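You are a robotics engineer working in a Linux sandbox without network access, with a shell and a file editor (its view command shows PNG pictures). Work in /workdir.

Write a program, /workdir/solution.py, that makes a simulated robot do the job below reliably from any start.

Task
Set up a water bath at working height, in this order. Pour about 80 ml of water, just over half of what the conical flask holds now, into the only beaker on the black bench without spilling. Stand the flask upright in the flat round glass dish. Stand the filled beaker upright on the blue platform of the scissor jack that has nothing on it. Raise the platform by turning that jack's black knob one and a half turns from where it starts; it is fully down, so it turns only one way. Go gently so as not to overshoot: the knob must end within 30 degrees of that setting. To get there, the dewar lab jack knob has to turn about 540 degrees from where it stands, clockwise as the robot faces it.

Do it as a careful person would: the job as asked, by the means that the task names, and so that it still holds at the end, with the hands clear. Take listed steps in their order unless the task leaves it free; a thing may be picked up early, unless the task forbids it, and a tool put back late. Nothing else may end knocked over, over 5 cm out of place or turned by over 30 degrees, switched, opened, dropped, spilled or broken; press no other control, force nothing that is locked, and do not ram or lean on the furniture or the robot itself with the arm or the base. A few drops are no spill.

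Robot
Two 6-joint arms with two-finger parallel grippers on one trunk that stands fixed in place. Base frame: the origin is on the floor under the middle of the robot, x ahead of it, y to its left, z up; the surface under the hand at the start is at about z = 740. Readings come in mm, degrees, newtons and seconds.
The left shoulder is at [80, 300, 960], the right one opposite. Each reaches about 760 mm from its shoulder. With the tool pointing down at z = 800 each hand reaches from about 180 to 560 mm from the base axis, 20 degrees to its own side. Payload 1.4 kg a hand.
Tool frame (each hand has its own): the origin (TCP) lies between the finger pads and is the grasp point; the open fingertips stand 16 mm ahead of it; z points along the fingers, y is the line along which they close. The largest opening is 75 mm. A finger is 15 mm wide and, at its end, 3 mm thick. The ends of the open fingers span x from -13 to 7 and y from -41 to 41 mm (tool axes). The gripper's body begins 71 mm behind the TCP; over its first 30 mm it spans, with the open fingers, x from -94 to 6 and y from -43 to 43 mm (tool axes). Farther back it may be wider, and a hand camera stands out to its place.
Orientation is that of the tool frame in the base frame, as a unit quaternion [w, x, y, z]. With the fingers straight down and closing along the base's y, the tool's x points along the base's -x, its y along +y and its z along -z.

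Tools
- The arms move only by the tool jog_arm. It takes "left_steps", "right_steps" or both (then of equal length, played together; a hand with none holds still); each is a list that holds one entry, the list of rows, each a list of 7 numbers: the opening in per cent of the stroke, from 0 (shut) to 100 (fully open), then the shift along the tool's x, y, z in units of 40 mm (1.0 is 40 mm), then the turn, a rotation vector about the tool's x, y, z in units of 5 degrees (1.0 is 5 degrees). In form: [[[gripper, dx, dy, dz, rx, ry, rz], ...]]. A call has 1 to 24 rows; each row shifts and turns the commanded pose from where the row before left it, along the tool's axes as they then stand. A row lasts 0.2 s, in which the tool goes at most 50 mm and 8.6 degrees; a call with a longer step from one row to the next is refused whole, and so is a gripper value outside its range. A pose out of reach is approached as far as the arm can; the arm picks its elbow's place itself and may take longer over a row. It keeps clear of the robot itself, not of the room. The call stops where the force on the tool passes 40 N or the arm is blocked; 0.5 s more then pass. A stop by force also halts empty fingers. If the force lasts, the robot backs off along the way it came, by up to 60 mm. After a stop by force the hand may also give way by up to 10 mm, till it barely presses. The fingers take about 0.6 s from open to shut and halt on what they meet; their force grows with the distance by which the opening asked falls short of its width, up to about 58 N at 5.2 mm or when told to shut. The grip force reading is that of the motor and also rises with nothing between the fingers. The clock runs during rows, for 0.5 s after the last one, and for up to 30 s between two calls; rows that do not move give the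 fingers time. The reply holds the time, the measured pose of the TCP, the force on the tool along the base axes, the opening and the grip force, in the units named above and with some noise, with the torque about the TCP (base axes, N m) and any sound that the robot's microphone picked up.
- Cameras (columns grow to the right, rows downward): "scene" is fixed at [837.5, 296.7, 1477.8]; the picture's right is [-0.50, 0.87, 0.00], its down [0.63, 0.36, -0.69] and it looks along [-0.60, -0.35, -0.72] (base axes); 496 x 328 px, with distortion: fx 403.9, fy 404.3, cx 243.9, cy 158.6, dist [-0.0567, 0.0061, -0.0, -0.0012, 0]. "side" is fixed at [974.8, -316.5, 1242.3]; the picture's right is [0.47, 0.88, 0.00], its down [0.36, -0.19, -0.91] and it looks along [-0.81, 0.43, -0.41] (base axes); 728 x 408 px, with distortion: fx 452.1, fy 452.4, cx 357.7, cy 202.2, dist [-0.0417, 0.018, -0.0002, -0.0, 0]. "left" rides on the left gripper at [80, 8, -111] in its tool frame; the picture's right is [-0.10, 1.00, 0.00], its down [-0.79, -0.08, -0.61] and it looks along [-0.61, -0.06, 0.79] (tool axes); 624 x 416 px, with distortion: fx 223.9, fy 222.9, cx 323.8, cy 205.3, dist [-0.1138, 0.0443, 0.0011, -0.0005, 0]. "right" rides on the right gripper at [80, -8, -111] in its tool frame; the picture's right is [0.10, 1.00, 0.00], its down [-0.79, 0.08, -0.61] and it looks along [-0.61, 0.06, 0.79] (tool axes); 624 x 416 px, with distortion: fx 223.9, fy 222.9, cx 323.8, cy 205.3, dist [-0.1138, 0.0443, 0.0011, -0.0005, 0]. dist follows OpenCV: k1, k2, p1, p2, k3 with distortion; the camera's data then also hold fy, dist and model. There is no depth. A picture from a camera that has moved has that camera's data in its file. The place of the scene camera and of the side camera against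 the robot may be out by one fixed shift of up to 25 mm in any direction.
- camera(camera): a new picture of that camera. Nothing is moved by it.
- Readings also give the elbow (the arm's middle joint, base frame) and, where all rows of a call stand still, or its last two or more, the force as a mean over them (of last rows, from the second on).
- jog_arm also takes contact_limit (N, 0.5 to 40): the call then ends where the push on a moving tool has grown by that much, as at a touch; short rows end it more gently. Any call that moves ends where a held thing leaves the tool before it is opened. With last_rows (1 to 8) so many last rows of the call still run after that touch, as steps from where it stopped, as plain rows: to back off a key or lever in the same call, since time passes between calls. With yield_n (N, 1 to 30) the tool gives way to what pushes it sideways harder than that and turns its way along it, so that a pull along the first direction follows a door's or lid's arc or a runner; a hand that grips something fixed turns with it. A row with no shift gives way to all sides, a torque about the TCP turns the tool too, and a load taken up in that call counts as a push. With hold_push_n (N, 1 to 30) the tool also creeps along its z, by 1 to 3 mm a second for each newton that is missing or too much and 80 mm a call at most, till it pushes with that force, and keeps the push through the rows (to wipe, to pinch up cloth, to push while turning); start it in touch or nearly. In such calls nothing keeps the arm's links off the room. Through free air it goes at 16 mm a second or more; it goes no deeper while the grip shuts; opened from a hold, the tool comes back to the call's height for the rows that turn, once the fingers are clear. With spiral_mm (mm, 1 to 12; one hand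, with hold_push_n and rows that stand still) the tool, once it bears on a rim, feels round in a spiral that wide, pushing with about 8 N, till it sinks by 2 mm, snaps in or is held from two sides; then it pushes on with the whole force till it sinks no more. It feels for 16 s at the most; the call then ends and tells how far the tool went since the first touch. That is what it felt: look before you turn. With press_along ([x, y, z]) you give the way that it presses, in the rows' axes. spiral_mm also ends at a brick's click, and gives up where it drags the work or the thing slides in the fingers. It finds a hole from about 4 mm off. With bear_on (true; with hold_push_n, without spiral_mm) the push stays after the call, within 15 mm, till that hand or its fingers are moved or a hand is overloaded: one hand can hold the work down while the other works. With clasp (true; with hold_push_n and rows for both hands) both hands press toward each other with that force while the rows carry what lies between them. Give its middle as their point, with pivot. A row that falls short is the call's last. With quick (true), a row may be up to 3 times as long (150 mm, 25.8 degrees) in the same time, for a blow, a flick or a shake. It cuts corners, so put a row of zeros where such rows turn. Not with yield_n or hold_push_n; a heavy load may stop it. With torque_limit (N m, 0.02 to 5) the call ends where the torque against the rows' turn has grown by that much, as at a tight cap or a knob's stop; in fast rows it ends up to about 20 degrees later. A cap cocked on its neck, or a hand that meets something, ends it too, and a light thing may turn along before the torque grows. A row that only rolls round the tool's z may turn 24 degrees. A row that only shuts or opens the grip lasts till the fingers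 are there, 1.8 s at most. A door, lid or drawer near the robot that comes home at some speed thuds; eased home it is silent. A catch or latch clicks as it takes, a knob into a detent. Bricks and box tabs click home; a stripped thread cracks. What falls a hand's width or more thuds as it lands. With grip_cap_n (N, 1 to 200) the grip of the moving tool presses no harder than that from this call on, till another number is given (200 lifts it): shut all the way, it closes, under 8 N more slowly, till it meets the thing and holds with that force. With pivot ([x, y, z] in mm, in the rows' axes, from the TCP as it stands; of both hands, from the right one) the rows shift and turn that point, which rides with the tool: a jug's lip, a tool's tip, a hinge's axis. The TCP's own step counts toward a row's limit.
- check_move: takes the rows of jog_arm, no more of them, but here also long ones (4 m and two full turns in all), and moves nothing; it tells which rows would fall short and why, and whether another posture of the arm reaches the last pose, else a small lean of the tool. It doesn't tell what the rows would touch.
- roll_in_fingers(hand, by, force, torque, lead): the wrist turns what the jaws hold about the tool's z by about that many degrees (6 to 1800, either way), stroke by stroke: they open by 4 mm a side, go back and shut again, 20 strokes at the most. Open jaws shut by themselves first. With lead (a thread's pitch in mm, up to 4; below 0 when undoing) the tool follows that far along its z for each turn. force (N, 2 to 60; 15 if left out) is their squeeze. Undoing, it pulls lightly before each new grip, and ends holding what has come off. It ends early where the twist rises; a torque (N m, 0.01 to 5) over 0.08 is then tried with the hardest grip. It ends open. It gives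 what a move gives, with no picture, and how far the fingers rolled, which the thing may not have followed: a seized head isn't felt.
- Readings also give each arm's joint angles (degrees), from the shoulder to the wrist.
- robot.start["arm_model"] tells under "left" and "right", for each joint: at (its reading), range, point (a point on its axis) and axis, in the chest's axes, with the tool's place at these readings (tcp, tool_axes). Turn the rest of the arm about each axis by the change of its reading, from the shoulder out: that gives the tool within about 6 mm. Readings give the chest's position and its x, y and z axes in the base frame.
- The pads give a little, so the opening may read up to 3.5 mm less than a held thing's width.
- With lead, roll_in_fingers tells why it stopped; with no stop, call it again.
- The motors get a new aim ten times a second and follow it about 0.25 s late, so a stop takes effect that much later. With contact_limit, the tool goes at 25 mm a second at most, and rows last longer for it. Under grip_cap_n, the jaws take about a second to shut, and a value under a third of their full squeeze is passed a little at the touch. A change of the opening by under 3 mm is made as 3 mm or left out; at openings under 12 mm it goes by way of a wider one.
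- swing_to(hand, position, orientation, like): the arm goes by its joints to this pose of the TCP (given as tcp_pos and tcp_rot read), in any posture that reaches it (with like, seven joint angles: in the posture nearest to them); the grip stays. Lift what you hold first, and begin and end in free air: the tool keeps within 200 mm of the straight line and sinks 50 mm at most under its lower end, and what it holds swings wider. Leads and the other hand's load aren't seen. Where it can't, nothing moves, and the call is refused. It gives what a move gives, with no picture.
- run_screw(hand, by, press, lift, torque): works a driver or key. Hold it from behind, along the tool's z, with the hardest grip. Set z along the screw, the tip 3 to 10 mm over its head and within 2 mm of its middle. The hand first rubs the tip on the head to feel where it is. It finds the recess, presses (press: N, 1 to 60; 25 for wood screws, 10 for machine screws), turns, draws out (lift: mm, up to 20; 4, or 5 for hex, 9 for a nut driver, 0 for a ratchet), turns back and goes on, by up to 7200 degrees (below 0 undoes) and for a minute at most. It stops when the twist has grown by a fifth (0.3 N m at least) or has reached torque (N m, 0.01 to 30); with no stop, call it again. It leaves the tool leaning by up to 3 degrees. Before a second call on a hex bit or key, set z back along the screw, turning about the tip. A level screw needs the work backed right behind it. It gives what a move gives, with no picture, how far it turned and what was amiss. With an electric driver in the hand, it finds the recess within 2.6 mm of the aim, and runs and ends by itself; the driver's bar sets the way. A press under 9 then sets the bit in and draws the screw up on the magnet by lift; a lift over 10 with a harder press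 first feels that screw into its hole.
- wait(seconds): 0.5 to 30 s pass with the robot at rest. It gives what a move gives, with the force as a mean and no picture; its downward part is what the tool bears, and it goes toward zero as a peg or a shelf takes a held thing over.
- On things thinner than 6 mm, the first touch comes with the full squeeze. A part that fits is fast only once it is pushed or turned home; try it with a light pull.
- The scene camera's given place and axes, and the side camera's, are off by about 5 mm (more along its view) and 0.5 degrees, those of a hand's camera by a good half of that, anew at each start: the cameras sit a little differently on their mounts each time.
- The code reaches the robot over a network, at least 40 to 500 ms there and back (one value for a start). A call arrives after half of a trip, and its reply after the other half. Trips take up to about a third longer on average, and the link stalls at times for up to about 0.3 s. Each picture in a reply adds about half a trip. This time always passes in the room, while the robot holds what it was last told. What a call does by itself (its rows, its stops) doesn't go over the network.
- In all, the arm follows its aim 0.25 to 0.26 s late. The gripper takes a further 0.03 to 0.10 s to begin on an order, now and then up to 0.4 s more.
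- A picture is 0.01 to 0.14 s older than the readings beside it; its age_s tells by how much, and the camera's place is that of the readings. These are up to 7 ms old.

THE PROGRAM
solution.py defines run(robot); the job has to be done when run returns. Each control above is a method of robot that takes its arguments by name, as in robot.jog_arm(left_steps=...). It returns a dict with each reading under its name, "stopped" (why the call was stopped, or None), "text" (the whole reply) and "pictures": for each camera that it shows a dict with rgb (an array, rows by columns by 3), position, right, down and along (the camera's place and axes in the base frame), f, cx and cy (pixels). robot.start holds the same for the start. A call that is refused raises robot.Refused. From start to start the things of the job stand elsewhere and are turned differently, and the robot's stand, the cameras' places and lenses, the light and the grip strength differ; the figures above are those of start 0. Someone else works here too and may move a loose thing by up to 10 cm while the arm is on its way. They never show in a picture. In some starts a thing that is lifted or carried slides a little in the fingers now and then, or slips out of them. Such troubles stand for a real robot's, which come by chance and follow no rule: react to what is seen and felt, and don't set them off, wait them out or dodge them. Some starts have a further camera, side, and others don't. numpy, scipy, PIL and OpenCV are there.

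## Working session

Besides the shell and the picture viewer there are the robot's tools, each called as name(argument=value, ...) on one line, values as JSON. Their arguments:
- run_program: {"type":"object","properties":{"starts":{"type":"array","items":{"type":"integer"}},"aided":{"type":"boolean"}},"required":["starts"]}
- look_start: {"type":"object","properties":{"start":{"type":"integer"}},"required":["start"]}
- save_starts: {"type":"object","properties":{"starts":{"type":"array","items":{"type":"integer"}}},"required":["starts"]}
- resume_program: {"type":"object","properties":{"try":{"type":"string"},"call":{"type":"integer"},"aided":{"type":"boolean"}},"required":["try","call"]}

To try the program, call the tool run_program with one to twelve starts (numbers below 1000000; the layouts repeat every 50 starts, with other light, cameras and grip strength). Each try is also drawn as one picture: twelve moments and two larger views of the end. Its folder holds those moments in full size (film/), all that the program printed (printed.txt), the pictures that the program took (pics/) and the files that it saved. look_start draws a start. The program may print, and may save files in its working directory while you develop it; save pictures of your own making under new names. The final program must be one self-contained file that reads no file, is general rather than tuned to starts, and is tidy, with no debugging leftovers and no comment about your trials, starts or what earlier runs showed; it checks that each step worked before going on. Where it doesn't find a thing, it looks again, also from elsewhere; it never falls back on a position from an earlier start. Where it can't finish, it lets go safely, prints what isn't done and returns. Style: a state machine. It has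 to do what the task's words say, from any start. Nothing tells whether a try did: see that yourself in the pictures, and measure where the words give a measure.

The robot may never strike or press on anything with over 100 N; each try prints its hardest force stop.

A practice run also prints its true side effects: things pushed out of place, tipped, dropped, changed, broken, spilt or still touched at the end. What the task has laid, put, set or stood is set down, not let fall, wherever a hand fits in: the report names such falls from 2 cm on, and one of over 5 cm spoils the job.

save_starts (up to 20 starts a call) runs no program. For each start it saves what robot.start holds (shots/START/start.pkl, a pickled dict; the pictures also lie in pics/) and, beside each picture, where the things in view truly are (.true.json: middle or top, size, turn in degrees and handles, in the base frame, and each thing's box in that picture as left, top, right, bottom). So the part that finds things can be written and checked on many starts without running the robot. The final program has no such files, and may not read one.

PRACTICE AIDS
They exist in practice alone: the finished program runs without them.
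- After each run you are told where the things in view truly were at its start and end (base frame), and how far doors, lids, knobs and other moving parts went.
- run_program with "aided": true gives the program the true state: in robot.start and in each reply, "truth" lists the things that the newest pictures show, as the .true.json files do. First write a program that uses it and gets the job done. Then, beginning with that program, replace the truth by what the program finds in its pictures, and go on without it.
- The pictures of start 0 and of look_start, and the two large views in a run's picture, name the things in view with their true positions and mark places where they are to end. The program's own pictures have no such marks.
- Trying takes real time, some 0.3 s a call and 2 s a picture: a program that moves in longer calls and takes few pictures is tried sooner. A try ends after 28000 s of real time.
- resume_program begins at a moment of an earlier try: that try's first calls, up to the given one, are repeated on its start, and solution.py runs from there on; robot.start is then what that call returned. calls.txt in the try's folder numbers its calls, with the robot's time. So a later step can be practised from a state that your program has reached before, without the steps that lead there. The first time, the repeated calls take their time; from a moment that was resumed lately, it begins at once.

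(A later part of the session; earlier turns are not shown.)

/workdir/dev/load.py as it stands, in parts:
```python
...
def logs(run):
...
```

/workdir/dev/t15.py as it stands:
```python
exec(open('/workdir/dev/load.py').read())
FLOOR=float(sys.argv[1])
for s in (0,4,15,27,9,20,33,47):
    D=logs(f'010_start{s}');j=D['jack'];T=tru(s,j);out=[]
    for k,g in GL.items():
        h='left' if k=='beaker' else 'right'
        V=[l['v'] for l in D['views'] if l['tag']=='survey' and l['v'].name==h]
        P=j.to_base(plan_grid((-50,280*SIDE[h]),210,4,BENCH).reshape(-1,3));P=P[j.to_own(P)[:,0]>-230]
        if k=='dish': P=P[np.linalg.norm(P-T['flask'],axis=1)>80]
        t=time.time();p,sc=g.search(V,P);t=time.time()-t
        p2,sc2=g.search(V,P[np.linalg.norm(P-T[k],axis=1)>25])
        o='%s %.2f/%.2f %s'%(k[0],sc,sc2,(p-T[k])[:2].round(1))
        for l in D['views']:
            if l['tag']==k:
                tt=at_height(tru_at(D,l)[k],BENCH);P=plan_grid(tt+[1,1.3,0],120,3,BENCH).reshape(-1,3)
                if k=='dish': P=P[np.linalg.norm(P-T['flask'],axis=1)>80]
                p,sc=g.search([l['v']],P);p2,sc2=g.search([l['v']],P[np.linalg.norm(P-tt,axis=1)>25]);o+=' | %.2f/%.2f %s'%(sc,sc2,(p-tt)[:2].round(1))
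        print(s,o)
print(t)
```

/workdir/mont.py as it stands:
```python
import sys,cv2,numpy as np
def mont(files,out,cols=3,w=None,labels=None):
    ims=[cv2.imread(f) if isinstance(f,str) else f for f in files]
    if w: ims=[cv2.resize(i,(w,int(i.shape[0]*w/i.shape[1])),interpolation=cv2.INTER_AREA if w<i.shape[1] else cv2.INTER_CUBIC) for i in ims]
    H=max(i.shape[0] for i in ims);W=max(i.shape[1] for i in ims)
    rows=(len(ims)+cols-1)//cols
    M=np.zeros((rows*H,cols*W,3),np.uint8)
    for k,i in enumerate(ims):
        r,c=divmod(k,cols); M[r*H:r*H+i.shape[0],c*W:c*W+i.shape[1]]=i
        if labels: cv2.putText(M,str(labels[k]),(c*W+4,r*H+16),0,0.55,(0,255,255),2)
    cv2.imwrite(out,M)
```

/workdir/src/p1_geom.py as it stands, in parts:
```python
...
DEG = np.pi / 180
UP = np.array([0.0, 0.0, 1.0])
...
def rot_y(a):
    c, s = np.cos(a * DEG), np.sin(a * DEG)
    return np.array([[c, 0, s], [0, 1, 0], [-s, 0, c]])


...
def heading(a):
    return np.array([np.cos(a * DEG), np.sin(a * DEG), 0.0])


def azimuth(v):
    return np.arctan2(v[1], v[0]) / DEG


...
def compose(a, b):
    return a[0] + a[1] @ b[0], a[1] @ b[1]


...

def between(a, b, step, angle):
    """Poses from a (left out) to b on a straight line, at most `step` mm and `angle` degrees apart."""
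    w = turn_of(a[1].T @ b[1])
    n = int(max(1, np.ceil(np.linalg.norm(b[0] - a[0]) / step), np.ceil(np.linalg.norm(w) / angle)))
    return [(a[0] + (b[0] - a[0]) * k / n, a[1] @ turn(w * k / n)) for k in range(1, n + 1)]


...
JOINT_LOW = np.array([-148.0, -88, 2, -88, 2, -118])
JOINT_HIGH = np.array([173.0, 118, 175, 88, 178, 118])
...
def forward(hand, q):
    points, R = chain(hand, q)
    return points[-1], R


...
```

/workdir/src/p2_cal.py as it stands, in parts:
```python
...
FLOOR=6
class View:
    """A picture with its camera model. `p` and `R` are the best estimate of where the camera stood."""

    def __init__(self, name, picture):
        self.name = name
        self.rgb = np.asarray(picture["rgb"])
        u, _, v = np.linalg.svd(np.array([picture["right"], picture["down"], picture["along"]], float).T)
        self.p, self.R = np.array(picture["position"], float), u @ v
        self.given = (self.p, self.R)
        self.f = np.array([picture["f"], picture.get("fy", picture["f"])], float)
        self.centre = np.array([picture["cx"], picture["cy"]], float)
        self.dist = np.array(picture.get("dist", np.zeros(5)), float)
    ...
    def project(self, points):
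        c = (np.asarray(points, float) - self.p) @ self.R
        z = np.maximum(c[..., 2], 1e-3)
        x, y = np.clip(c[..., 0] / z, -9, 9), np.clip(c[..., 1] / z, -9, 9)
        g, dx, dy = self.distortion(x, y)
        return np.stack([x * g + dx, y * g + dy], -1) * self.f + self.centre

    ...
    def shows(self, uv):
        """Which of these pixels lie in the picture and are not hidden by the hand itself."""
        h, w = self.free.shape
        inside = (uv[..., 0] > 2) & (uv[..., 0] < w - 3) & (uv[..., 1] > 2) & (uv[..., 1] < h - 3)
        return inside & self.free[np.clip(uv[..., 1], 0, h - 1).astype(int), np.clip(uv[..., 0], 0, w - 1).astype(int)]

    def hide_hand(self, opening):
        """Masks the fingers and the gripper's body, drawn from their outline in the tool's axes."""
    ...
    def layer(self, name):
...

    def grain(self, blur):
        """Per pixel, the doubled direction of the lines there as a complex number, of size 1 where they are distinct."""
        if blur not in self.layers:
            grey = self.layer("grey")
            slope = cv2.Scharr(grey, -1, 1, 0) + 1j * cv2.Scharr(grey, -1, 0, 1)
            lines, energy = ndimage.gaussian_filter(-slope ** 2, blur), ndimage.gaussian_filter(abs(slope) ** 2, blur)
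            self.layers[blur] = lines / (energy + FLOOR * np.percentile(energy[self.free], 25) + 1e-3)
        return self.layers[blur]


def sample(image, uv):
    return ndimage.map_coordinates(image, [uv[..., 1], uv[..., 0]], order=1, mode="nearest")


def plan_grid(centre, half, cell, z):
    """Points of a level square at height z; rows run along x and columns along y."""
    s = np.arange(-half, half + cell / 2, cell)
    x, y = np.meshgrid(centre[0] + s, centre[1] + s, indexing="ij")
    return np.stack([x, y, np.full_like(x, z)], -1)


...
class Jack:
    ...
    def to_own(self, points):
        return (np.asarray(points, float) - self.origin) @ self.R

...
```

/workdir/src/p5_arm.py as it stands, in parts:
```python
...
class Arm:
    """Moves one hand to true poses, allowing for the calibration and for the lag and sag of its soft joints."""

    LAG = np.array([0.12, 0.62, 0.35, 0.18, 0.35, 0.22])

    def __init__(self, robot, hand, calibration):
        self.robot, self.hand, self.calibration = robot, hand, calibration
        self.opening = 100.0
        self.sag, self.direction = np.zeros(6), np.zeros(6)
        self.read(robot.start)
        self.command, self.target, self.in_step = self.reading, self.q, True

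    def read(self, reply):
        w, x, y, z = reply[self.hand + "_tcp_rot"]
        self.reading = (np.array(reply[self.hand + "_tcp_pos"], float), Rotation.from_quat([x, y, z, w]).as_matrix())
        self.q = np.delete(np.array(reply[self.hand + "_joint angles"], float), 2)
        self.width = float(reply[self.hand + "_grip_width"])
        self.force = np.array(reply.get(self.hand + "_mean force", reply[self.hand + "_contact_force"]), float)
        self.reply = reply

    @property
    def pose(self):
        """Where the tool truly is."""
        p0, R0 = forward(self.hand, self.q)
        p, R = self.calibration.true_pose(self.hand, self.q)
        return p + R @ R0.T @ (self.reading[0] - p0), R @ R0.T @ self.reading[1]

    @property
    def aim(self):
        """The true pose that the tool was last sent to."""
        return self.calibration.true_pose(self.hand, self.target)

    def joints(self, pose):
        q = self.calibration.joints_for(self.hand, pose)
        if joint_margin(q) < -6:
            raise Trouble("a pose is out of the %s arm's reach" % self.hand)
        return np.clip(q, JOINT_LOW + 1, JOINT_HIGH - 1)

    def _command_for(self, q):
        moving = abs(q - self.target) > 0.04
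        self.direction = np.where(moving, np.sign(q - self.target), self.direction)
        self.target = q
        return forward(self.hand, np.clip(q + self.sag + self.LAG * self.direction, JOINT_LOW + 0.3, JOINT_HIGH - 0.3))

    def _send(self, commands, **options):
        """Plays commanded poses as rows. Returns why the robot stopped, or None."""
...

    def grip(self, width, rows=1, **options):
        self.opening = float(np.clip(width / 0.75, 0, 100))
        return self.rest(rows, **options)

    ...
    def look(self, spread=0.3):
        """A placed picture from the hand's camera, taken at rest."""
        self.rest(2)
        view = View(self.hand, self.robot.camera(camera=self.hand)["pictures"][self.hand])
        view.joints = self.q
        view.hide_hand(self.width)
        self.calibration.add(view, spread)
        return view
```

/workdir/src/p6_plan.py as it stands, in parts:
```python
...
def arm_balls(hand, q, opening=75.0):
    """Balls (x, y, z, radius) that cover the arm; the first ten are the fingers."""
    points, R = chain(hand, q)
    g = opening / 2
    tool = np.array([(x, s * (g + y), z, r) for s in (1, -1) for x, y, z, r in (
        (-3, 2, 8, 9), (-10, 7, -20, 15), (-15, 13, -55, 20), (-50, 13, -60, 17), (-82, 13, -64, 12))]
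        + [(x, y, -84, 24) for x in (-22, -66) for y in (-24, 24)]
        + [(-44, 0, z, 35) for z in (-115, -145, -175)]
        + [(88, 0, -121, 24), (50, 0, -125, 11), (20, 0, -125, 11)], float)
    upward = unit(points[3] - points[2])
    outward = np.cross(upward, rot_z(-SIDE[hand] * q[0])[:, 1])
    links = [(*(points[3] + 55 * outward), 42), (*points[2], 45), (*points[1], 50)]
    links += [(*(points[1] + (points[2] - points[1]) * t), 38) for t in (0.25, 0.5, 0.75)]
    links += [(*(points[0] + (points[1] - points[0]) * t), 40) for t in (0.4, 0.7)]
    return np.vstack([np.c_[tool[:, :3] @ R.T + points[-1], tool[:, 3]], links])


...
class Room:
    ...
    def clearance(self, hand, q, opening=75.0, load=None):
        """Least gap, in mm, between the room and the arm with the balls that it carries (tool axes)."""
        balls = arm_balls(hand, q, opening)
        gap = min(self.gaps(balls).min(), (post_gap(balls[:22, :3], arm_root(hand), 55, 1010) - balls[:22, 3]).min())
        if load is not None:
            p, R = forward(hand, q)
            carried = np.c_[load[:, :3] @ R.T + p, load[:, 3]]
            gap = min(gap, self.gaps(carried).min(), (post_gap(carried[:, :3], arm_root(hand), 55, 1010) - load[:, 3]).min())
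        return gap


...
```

```bash
cd /workdir; cat > src/p3_glass.py <<'E'


# ---------------------------------------------------------------- glassware

class Glass:
    """A round glass thing.

    `foot` is the ring (radius, height) whose near half stands out bright against the bench, `rings` are seen all
    round, `walls` are the straight runs (r0, z0, r1, z1) of its outline, and `posts` (radius, top) enclose it.
    """

    def __init__(self, name, foot, rings, walls, posts):
        self.name, self.foot, self.posts = name, foot, posts
        self.radius, self.height = posts[0][0], posts[-1][1]
        self.arcs = np.array([(*foot, a) for a in np.linspace(-75, 75, 24)]
                             + [(r, z, a) for r, z in rings for a in np.linspace(0, 360, int(0.8 * r), endpoint=False)]).T
        self.wall = np.array([(r0 + (r1 - r0) * t, z0 + (z1 - z0) * t, (r1 - r0) / (z1 - z0), side)
                              for r0, z0, r1, z1 in walls for t in np.linspace(0, 1, int((z1 - z0) / 7))
                              for side in (1, -1)]).reshape(-1, 4).T

    def outline(self, eyes):
        """Points and directions of its visible lines, foot first, in its own axes, for each of these eye points."""
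        facing = np.arctan2(eyes[:, 1:2], eyes[:, :1])
        r, z, a = self.arcs
        a = facing + a * DEG
        arcs = np.stack([r * np.cos(a), r * np.sin(a), z + 0 * a, -np.sin(a), np.cos(a), 0 * a], -1)
        r, z, slope, side = self.wall
        a = facing + side * np.arccos(np.clip((r + slope * (eyes[:, 2:] - z)) / np.hypot(eyes[:, :1], eyes[:, 1:2]), -1, 1))
        walls = np.stack([r * np.cos(a), r * np.sin(a), z + 0 * a, slope * np.cos(a), slope * np.sin(a), 1 + 0 * a], -1)
        lines = np.concatenate([arcs, walls], 1)
        return lines[..., :3], lines[..., 3:]

    def match(self, views, places, blur, axes=np.eye(3)):
        """How well the pictures show the thing with its foot at each of these places: about 0 (not at all) to 1."""
        total, count = np.zeros(len(places)), np.zeros(len(places))
        for view in views:
            points, tangents = self.outline((view.p - places) @ axes)
            points = points @ axes.T + places[:, None]
            uv = view.project(points)
            along = view.project(points + tangents @ axes.T) - uv
            along = np.exp(1j * np.arctan2(along[..., 1], along[..., 0]))
            lines, steps = view.grain(blur)
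            fit = (sample(lines, uv) / along ** 2).real
            fit[:, :24] += POL*(1j * sample(steps, uv[:, :24]) / along[:, :24]).real
            shown = view.shows(uv)
            total += (fit * shown).sum(1)
            count += shown.sum(1)
        return total / np.maximum(count, 0.75 * points.shape[1] * np.sqrt(len(views)))

    def refine(self, views, place):
        for half, cell in ((4.0, 1.0), (1.0, 0.25)):
            places = plan_grid(place, half, cell, place[2]).reshape(-1, 3)
            score = self.match(views, places, 0.8)
            place = places[score.argmax()]
        return place, float(score.max())

    def search(self, views, places):
        """The best of these places for the thing, refined: (place, match)."""
        score = np.concatenate([self.match(views, part, 1.6) for part in np.array_split(places, len(places) // 2000 + 1)])
        found = []
        for _ in range(3):
            peak = places[score.argmax()]
            found.append(self.refine(views, peak))
            score[np.linalg.norm(places - peak, axis=1) < 9] = -1
        return max(found, key=lambda f: f[1])


POL=1
FLASK = Glass("flask", (41.3, 4.3), ((17, 145),), ((41.2, 6, 20.5, 86), (15.7, 106, 16.2, 139)),
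              ((42, 30), (35, 60), (28, 100), (19, 146)))
BEAKER = Glass("beaker", (33.8, 3.8), ((34.6, 95.8),), ((33.9, 8, 34.1, 90),), ((38, 96),))
DISH = Glass("dish", (43.2, 3), ((43, 2.5), (43.2, 15)), (), ((45, 15),))
E
python3 - <<'E'
s=open('/workdir/src/p2_cal.py').read()
a=s.index('    def grain');b=s.index('def sample')
s=s[:a]+'''    def grain(self, blur):
        """Per pixel, as complex numbers of size 1 where distinct: the lines' doubled direction, and the way to the light."""
        if blur not in self.layers:
            grey = self.layer("grey")
            slope = cv2.Scharr(grey, -1, 1, 0) + 1j * cv2.Scharr(grey, -1, 0, 1)
            energy = ndimage.gaussian_filter(abs(slope) ** 2, blur)
            energy += FLOOR * np.percentile(energy[self.free], 25) + 1e-3
            self.layers[blur] = (ndimage.gaussian_filter(-slope ** 2, blur) / energy,
                                 ndimage.gaussian_filter(slope, blur) / np.sqrt(energy))
        return self.layers[blur]


'''+s[b:]
open('/workdir/src/p2_cal.py','w').write(s)
s=open('/workdir/dev/t15.py').read()
s=s.replace("FLOOR=float(sys.argv[1])","FLOOR=float(sys.argv[1]);POL=float(sys.argv[2])").replace("'%s %.2f/%.2f %s'%(k[0],sc,sc2,(p-T[k])[:2].round(1))","'%s %.2f/%.2f %s %s'%(k[0],sc,sc2,(p-T[k])[:2].round(1),j.to_own(p2)[:2].round())")
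open('/workdir/dev/t15.py','w').write(s)
E
python3 dev/t15.py 4 1
```

```text
0 f 1.21/0.63 [-1.7 -1.3] [ 157. -201.] | 1.09/0.52 [ 1.  -1.9] | 1.15/0.54 [-1.2 -0.2]
0 b 1.07/0.81 [-1.9 -0.5] [ 66. 361.] | 0.82/0.82 [119.   73.8] | 1.16/0.76 [-0.2  0.8]
0 d 0.81/0.67 [0.2 0. ] [  48. -372.] | 0.83/0.38 [ 0.  -1.7] | 0.86/0.32 [-0.8  0.1]
4 f 1.19/0.59 [-1.5 -0.5] [  47. -425.] | 1.15/0.52 [ 1.5 -1.4] | 1.13/0.68 [-1.5 -0.2]
4 b 0.97/0.80 [2.4 1.7] [ 65. 361.] | 0.99/0.46 [1.2 0.5] | 0.92/0.37 [1.2 0. ]
4 d 0.80/0.68 [3.2 0.5] [  66. -369.] | 0.81/0.38 [ 0.2 -1.4] | 0.79/0.27 [-1.5 -1.2]
15 f 1.31/0.57 [0.7 0.6] [-114. -298.] | 1.06/0.56 [ 0.8 -0.4] | 1.11/0.57 [ 0.8 -1.9]
15 b 1.01/1.01 [275.4 -85.2] [ 62. 359.] | 0.96/0.45 [ 0.2 -0.4] | 1.09/0.41 [1.  1.1]
15 d 0.86/0.67 [3.3 0.1] [  48. -370.] | 0.85/0.63 [-0.8 -0.9] | 0.80/0.54 [ 1.5 -4.2]
27 f 1.25/0.50 [ 0.3 -1.2] [  45. -361.] | 1.18/0.46 [1.5 0.1] | 1.19/0.70 [-1.5 -1.4]
27 b 0.96/0.94 [-0.4  0.8] [ 64. 442.] | 0.99/0.47 [-0.5  1.1] | 1.01/0.50 [1.5 1.8]
27 d 0.87/0.68 [ 2.2 -0.6] [  66. -368.] | 0.96/0.72 [-0.8 -0.7] | 0.52/0.52 [ 49.8 124.8]
9 f 1.18/0.70 [-1.   0.8] [ -61. -308.] | 1.17/0.59 [ 0.2 -0.7] | 1.14/0.55 [-0.8  0.1]
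9 b 0.94/0.80 [0.7 0.8] [ 65. 361.] | 0.81/0.46 [ 0.  -0.2] | 1.16/0.40 [1.  0.1]
9 d 0.86/0.67 [-0.2  1.7] [  54. -372.] | 0.86/0.61 [-0.2 -2.9] | 0.82/0.62 [ 0.8 -1.7]
20 f 1.20/0.57 [-1.  -0.7] [  45. -442.] | 1.17/0.43 [-0.5 -1.2] | 1.14/0.58 [-1.2 -0.2]
20 b 1.08/0.84 [-0.5  0.1] [ 62. 362.] | 1.08/0.99 [1.  2.3] | 1.11/0.82 [0.8 0.8]
20 d 0.68/0.68 [ 142.8 -105.6] [  55. -443.] | 0.70/0.35 [ 0.8 -4.4] | 0.80/0.36 [ 1.2 -3.7]
33 f 1.15/0.64 [-2.5  0.2] [ 153. -187.] | 1.16/0.46 [ 0.5 -0.2] | 1.07/0.61 [ 1.8 -0.2]
33 b 1.00/0.81 [-1.7  0.7] [ 63. 361.] | 0.91/0.42 [0.2 1.1] | 1.08/0.40 [-1.2 -0.4]
33 d 0.70/0.70 [136.6  -8.6] [  55. -370.] | 0.73/0.49 [ 1.2 -1.7] | 0.79/0.48 [ 2.8 -2.4]
47 f 1.20/0.63 [-0.5 -1. ] [ 154. -186.] | 1.16/0.48 [ 1.8 -1.9] | 1.12/0.52 [-0.5 -0.4]
47 b 1.06/0.78 [-0.1 -0. ] [ 66. 361.] | 0.97/0.45 [0.8 0.8] | 1.05/0.47 [-0.2  0.1]
47 d 0.73/0.67 [2.7 0.3] [  66. -370.] | 0.87/0.28 [ 0.  -0.2] | 0.86/0.46 [ 1.5 -1.2]
0.420147180557251
```

```bash
cd /workdir
sed -i 's/^FLOOR=6$//; s/energy += FLOOR \*/energy += 4 */' src/p2_cal.py
python3 - <<'E'
s=open('/workdir/src/p2_cal.py').read()
s=s.replace('\n\n\nclass View:','\n\nclass View:')
open('/workdir/src/p2_cal.py','w').write(s)
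s=open('/workdir/src/p3_glass.py').read()
s=s.replace('POL*','').replace('POL=1\n','')
s=s.replace('''    def match(self''','''    def balls(self):
        """Balls (x, y, z, radius) that cover it, in its own axes."""
        return np.array([(*((r - 12) * heading(a) + z * UP), 12) for (r, top), z in zip(self.posts, (12, 42, 78, 132))
                         for a in range(0, 360, 45)])

    def match(self''')
s=s.replace('((38, 96),))','((35, 30), (35, 60), (38, 96)))')
s=s.replace("self.radius, self.height = posts[0][0], posts[-1][1]","self.radius, self.height = max(posts)[0], posts[-1][1]")
s+='''

def fit_in_hand(thing, view, tool, grasp):
    """The held thing's pose in the tool's axes that best fits the picture, starting from `grasp`: (pose, match).

    Between the pads it can only slide, and turn about the line along which they close.
    """
    best = (grasp, -np.inf)
    for half, cell, angles, blur in ((24.0, 3.0, range(-16, 17, 2), 1.6), (3.0, 1.0, np.arange(-2, 2.1, 0.5), 0.8),
                                     (1.0, 0.33, np.arange(-0.5, 0.6, 0.25), 0.8)):
        start, best = best[0], (best[0], -np.inf)
        shifts = plan_grid((0, 0), half, cell, 0).reshape(-1, 3)[:, [0, 2, 1]]
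        for angle in angles:
            places, axes = start[0] + shifts, rot_y(angle) @ start[1]
            score = thing.match([view], tool[0] + places @ tool[1].T, blur, tool[1] @ axes)
            if score.max() > best[1]:
                best = ((places[score.argmax()], axes), float(score.max()))
    return best


class LevelGauge:
    """Reads the beaker's content from the far edge of the water's surface, against a picture of it empty."""

    HEIGHTS = np.arange(-6, 50, 0.25)
    INNER_RADIUS = 33.3

    def __init__(self, view, place):
        self.empty = self.wall(view, place)
        self.floor = self.step(self.empty, -1, 8)[0]

    def wall(self, view, place):
        """The far wall's colours by height and direction."""
        around = np.array([heading(azimuth(place - view.p) + a) for a in np.linspace(-48, 48, 33)])
        uv = view.project(place + self.INNER_RADIUS * around + self.HEIGHTS[:, None, None] * UP)
        return np.stack([sample(np.sqrt(view.rgb[..., c] + 8.0), uv) for c in range(3)], -1)

    def step(self, wall, low, high):
        """Height and size of the sharpest drop in brightness on the way up, between two heights."""
        grey = ndimage.gaussian_filter1d(wall.mean(-1), 5, axis=0, order=1)
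        drop = -np.sort(grey, axis=1)[:, 6:-6].mean(1) * 12.5
        i = np.where((self.HEIGHTS >= low) & (self.HEIGHTS <= high), drop, -np.inf).argmax()
        return self.HEIGHTS[i], drop[i]

    def millilitres(self, view, place):
        change = abs(self.wall(view, place) - self.empty)
        height, size = self.step(change, self.floor + 2, 45)
        return np.pi * self.INNER_RADIUS ** 2 * (height - self.floor) / 1000 if size > 0.2 else 0.0
'''
open('/workdir/src/p3_glass.py','w').write(s)

s=open('/workdir/src/p5_arm.py').read()
s=s.replace('''    LAG = np.array([0.12, 0.62, 0.35, 0.18, 0.35, 0.22])
''','''    LAG = np.array([0.18, 0.6, 0.42, 0.27, 0.29, 0.3])
    STIFFNESS = np.array([80.0, 80, 80, 10, 10, 10])
''')
s=s.replace('''        self.read(robot.start)
''','''        self.thing, self.grasp, self.mass = None, None, 0.0
        self.read(robot.start)
''')
s=s.replace('''    def _command_for(self, q):''','''    def droop(self, q):
        """Degrees by which the load pulls each joint off its command."""
        if not self.mass:
            return np.zeros(6)
        centre = (self.grasp[0] + 45 * self.grasp[1][:, 2], np.eye(3))
        heights = np.array([compose(forward(self.hand, q + d), centre)[0][2] for d in np.vstack([np.zeros(6), np.eye(6)])])
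        return -9.81e-3 * self.mass * (heights[1:] - heights[0]) / DEG ** 2 / self.STIFFNESS

    def _command_for(self, q):''')
s=s.replace('''        return forward(self.hand, np.clip(q + self.sag + self.LAG * self.direction, JOINT_LOW + 0.3, JOINT_HIGH - 0.3))''','''        command = q + self.sag + self.LAG * self.direction - self.droop(q)
        return forward(self.hand, np.clip(command, JOINT_LOW + 0.3, JOINT_HIGH - 0.3))''')
s=s.replace('''    def grip(self''','''    def bear(self, mass):
        """Takes up a weight (kg), or hands it over to what the thing stands on, without moving the tool."""
        commands, sag = [], self.sag
        for share, self.mass in zip(np.linspace(1, 0, 6), np.linspace(self.mass, mass, 6)):
            self.sag, self.direction = sag * share, self.direction * share
            commands.append(self._command_for(self.target))
        return self._send(commands[1:])

    def grip(self''')
s=s.replace('''    @property
    def aim(self):''','''    @property
    def load_pose(self):
        """Where the held thing truly is."""
        return compose(self.pose, self.grasp)

    @property
    def load_balls(self):
        return None if self.thing is None else balls_at(self.thing.balls(), self.grasp)

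    @property
    def aim(self):''')
s=s.replace('''        view.hide_hand(self.width)
''','''        view.hide_hand(self.width)
        view.tool = self.pose
''')
s=s.replace('''        view.tool = self.pose
''','')
open('/workdir/src/p5_arm.py','w').write(s)

s=open('/workdir/src/p1_geom.py').read()
s=s.replace('''def between(a''','''def balls_at(balls, pose):
    return np.c_[balls[:, :3] @ pose[1].T + pose[0], balls[:, 3]]


def between(a''')
open('/workdir/src/p1_geom.py','w').write(s)

s=open('/workdir/src/p6_plan.py').read()
s=s.replace("return np.vstack([np.c_[tool[:, :3] @ R.T + points[-1], tool[:, 3]], links])","return np.vstack([balls_at(tool, (points[-1], R)), links])")
s=s.replace('''            p, R = forward(hand, q)
            carried = np.c_[load[:, :3] @ R.T + p, load[:, 3]]
''','''            carried = balls_at(load, forward(hand, q))
''')
open('/workdir/src/p6_plan.py','w').write(s)
E
cat > dev/t19.py <<'E'
exec(open('/workdir/dev/load.py').read())
L=logs('007_start2');B=[l for l in L if l['tag']=='b0'][0]['T']['beaker'];V={l['tag']:l['v'] for l in L}
for v in V.values(): v.layers={}
p,sc=BEAKER.refine([V['p70']],B);print(p-B,sc)
g=LevelGauge(V['p70'],p);print(g.floor,g.step(g.empty,-1,8))
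for t in 'p74 p76 p78 p80 p82 p84 p85 p86 p87 p88 end'.split():
    q,sc=BEAKER.refine([V[t]],p);print(t,q-p,round(sc,2),round(g.millilitres(V[t],p),1),g.step(abs(g.wall(V[t],p)-g.empty),g.floor+2,45),g.step(g.wall(V[t],p),0,45))
E
python3 dev/t19.py
```

```text
[-0.25  4.25  0.  ] 0.9970071030504006
3.0 (np.float64(3.0), np.float64(0.876222538496839))
p74 [-0.25  0.25  0.  ] 0.99 0.0 (np.float64(33.75), np.float64(0.06271900068155041)) (np.float64(2.5), np.float64(0.9546492946384528))
p76 [-0.5  0.5  0. ] 0.99 0.0 (np.float64(5.0), np.float64(0.14775537388001592)) (np.float64(2.25), np.float64(0.9041650932897126))
p78 [-1.25  0.    0.  ] 1.01 0.0 (np.float64(34.5), np.float64(0.08968312968103238)) (np.float64(2.5), np.float64(0.9595096233847152))
p80 [-1.25  0.75  0.  ] 1.01 0.0 (np.float64(5.0), np.float64(0.17604422259013344)) (np.float64(2.25), np.float64(0.9299134567120138))
p82 [-1.25 -0.25  0.  ] 1.07 19.2 (np.float64(8.5), np.float64(0.9118566870247362)) (np.float64(8.75), np.float64(0.9891060042966628))
p84 [-1.5  0.   0. ] 1.05 40.9 (np.float64(14.75), np.float64(1.0324092411027945)) (np.float64(14.75), np.float64(0.8696677609850365))
p85 [-0.75  0.    0.  ] 1.02 54.0 (np.float64(18.5), np.float64(0.9135879939322449)) (np.float64(18.75), np.float64(1.1324471572579382))
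p86 [-1.25  0.    0.  ] 1.04 67.1 (np.float64(22.25), np.float64(0.8352501250113384)) (np.float64(22.25), np.float64(0.8885218347824017))
p87 [-1.5  -0.25  0.  ] 1.04 80.1 (np.float64(26.0), np.float64(0.8077822295343873)) (np.float64(21.0), np.float64(0.7744653670567183))
p88 [-1.75  0.    0.  ] 1.02 74.0 (np.float64(24.25), np.float64(1.001721232534106)) (np.float64(23.75), np.float64(0.8642752158280032))
end [-1.75 -0.5   0.  ] 0.98 79.3 (np.float64(25.75), np.float64(1.5240102016564723)) (np.float64(26.0), np.float64(1.4353177033362272))
```

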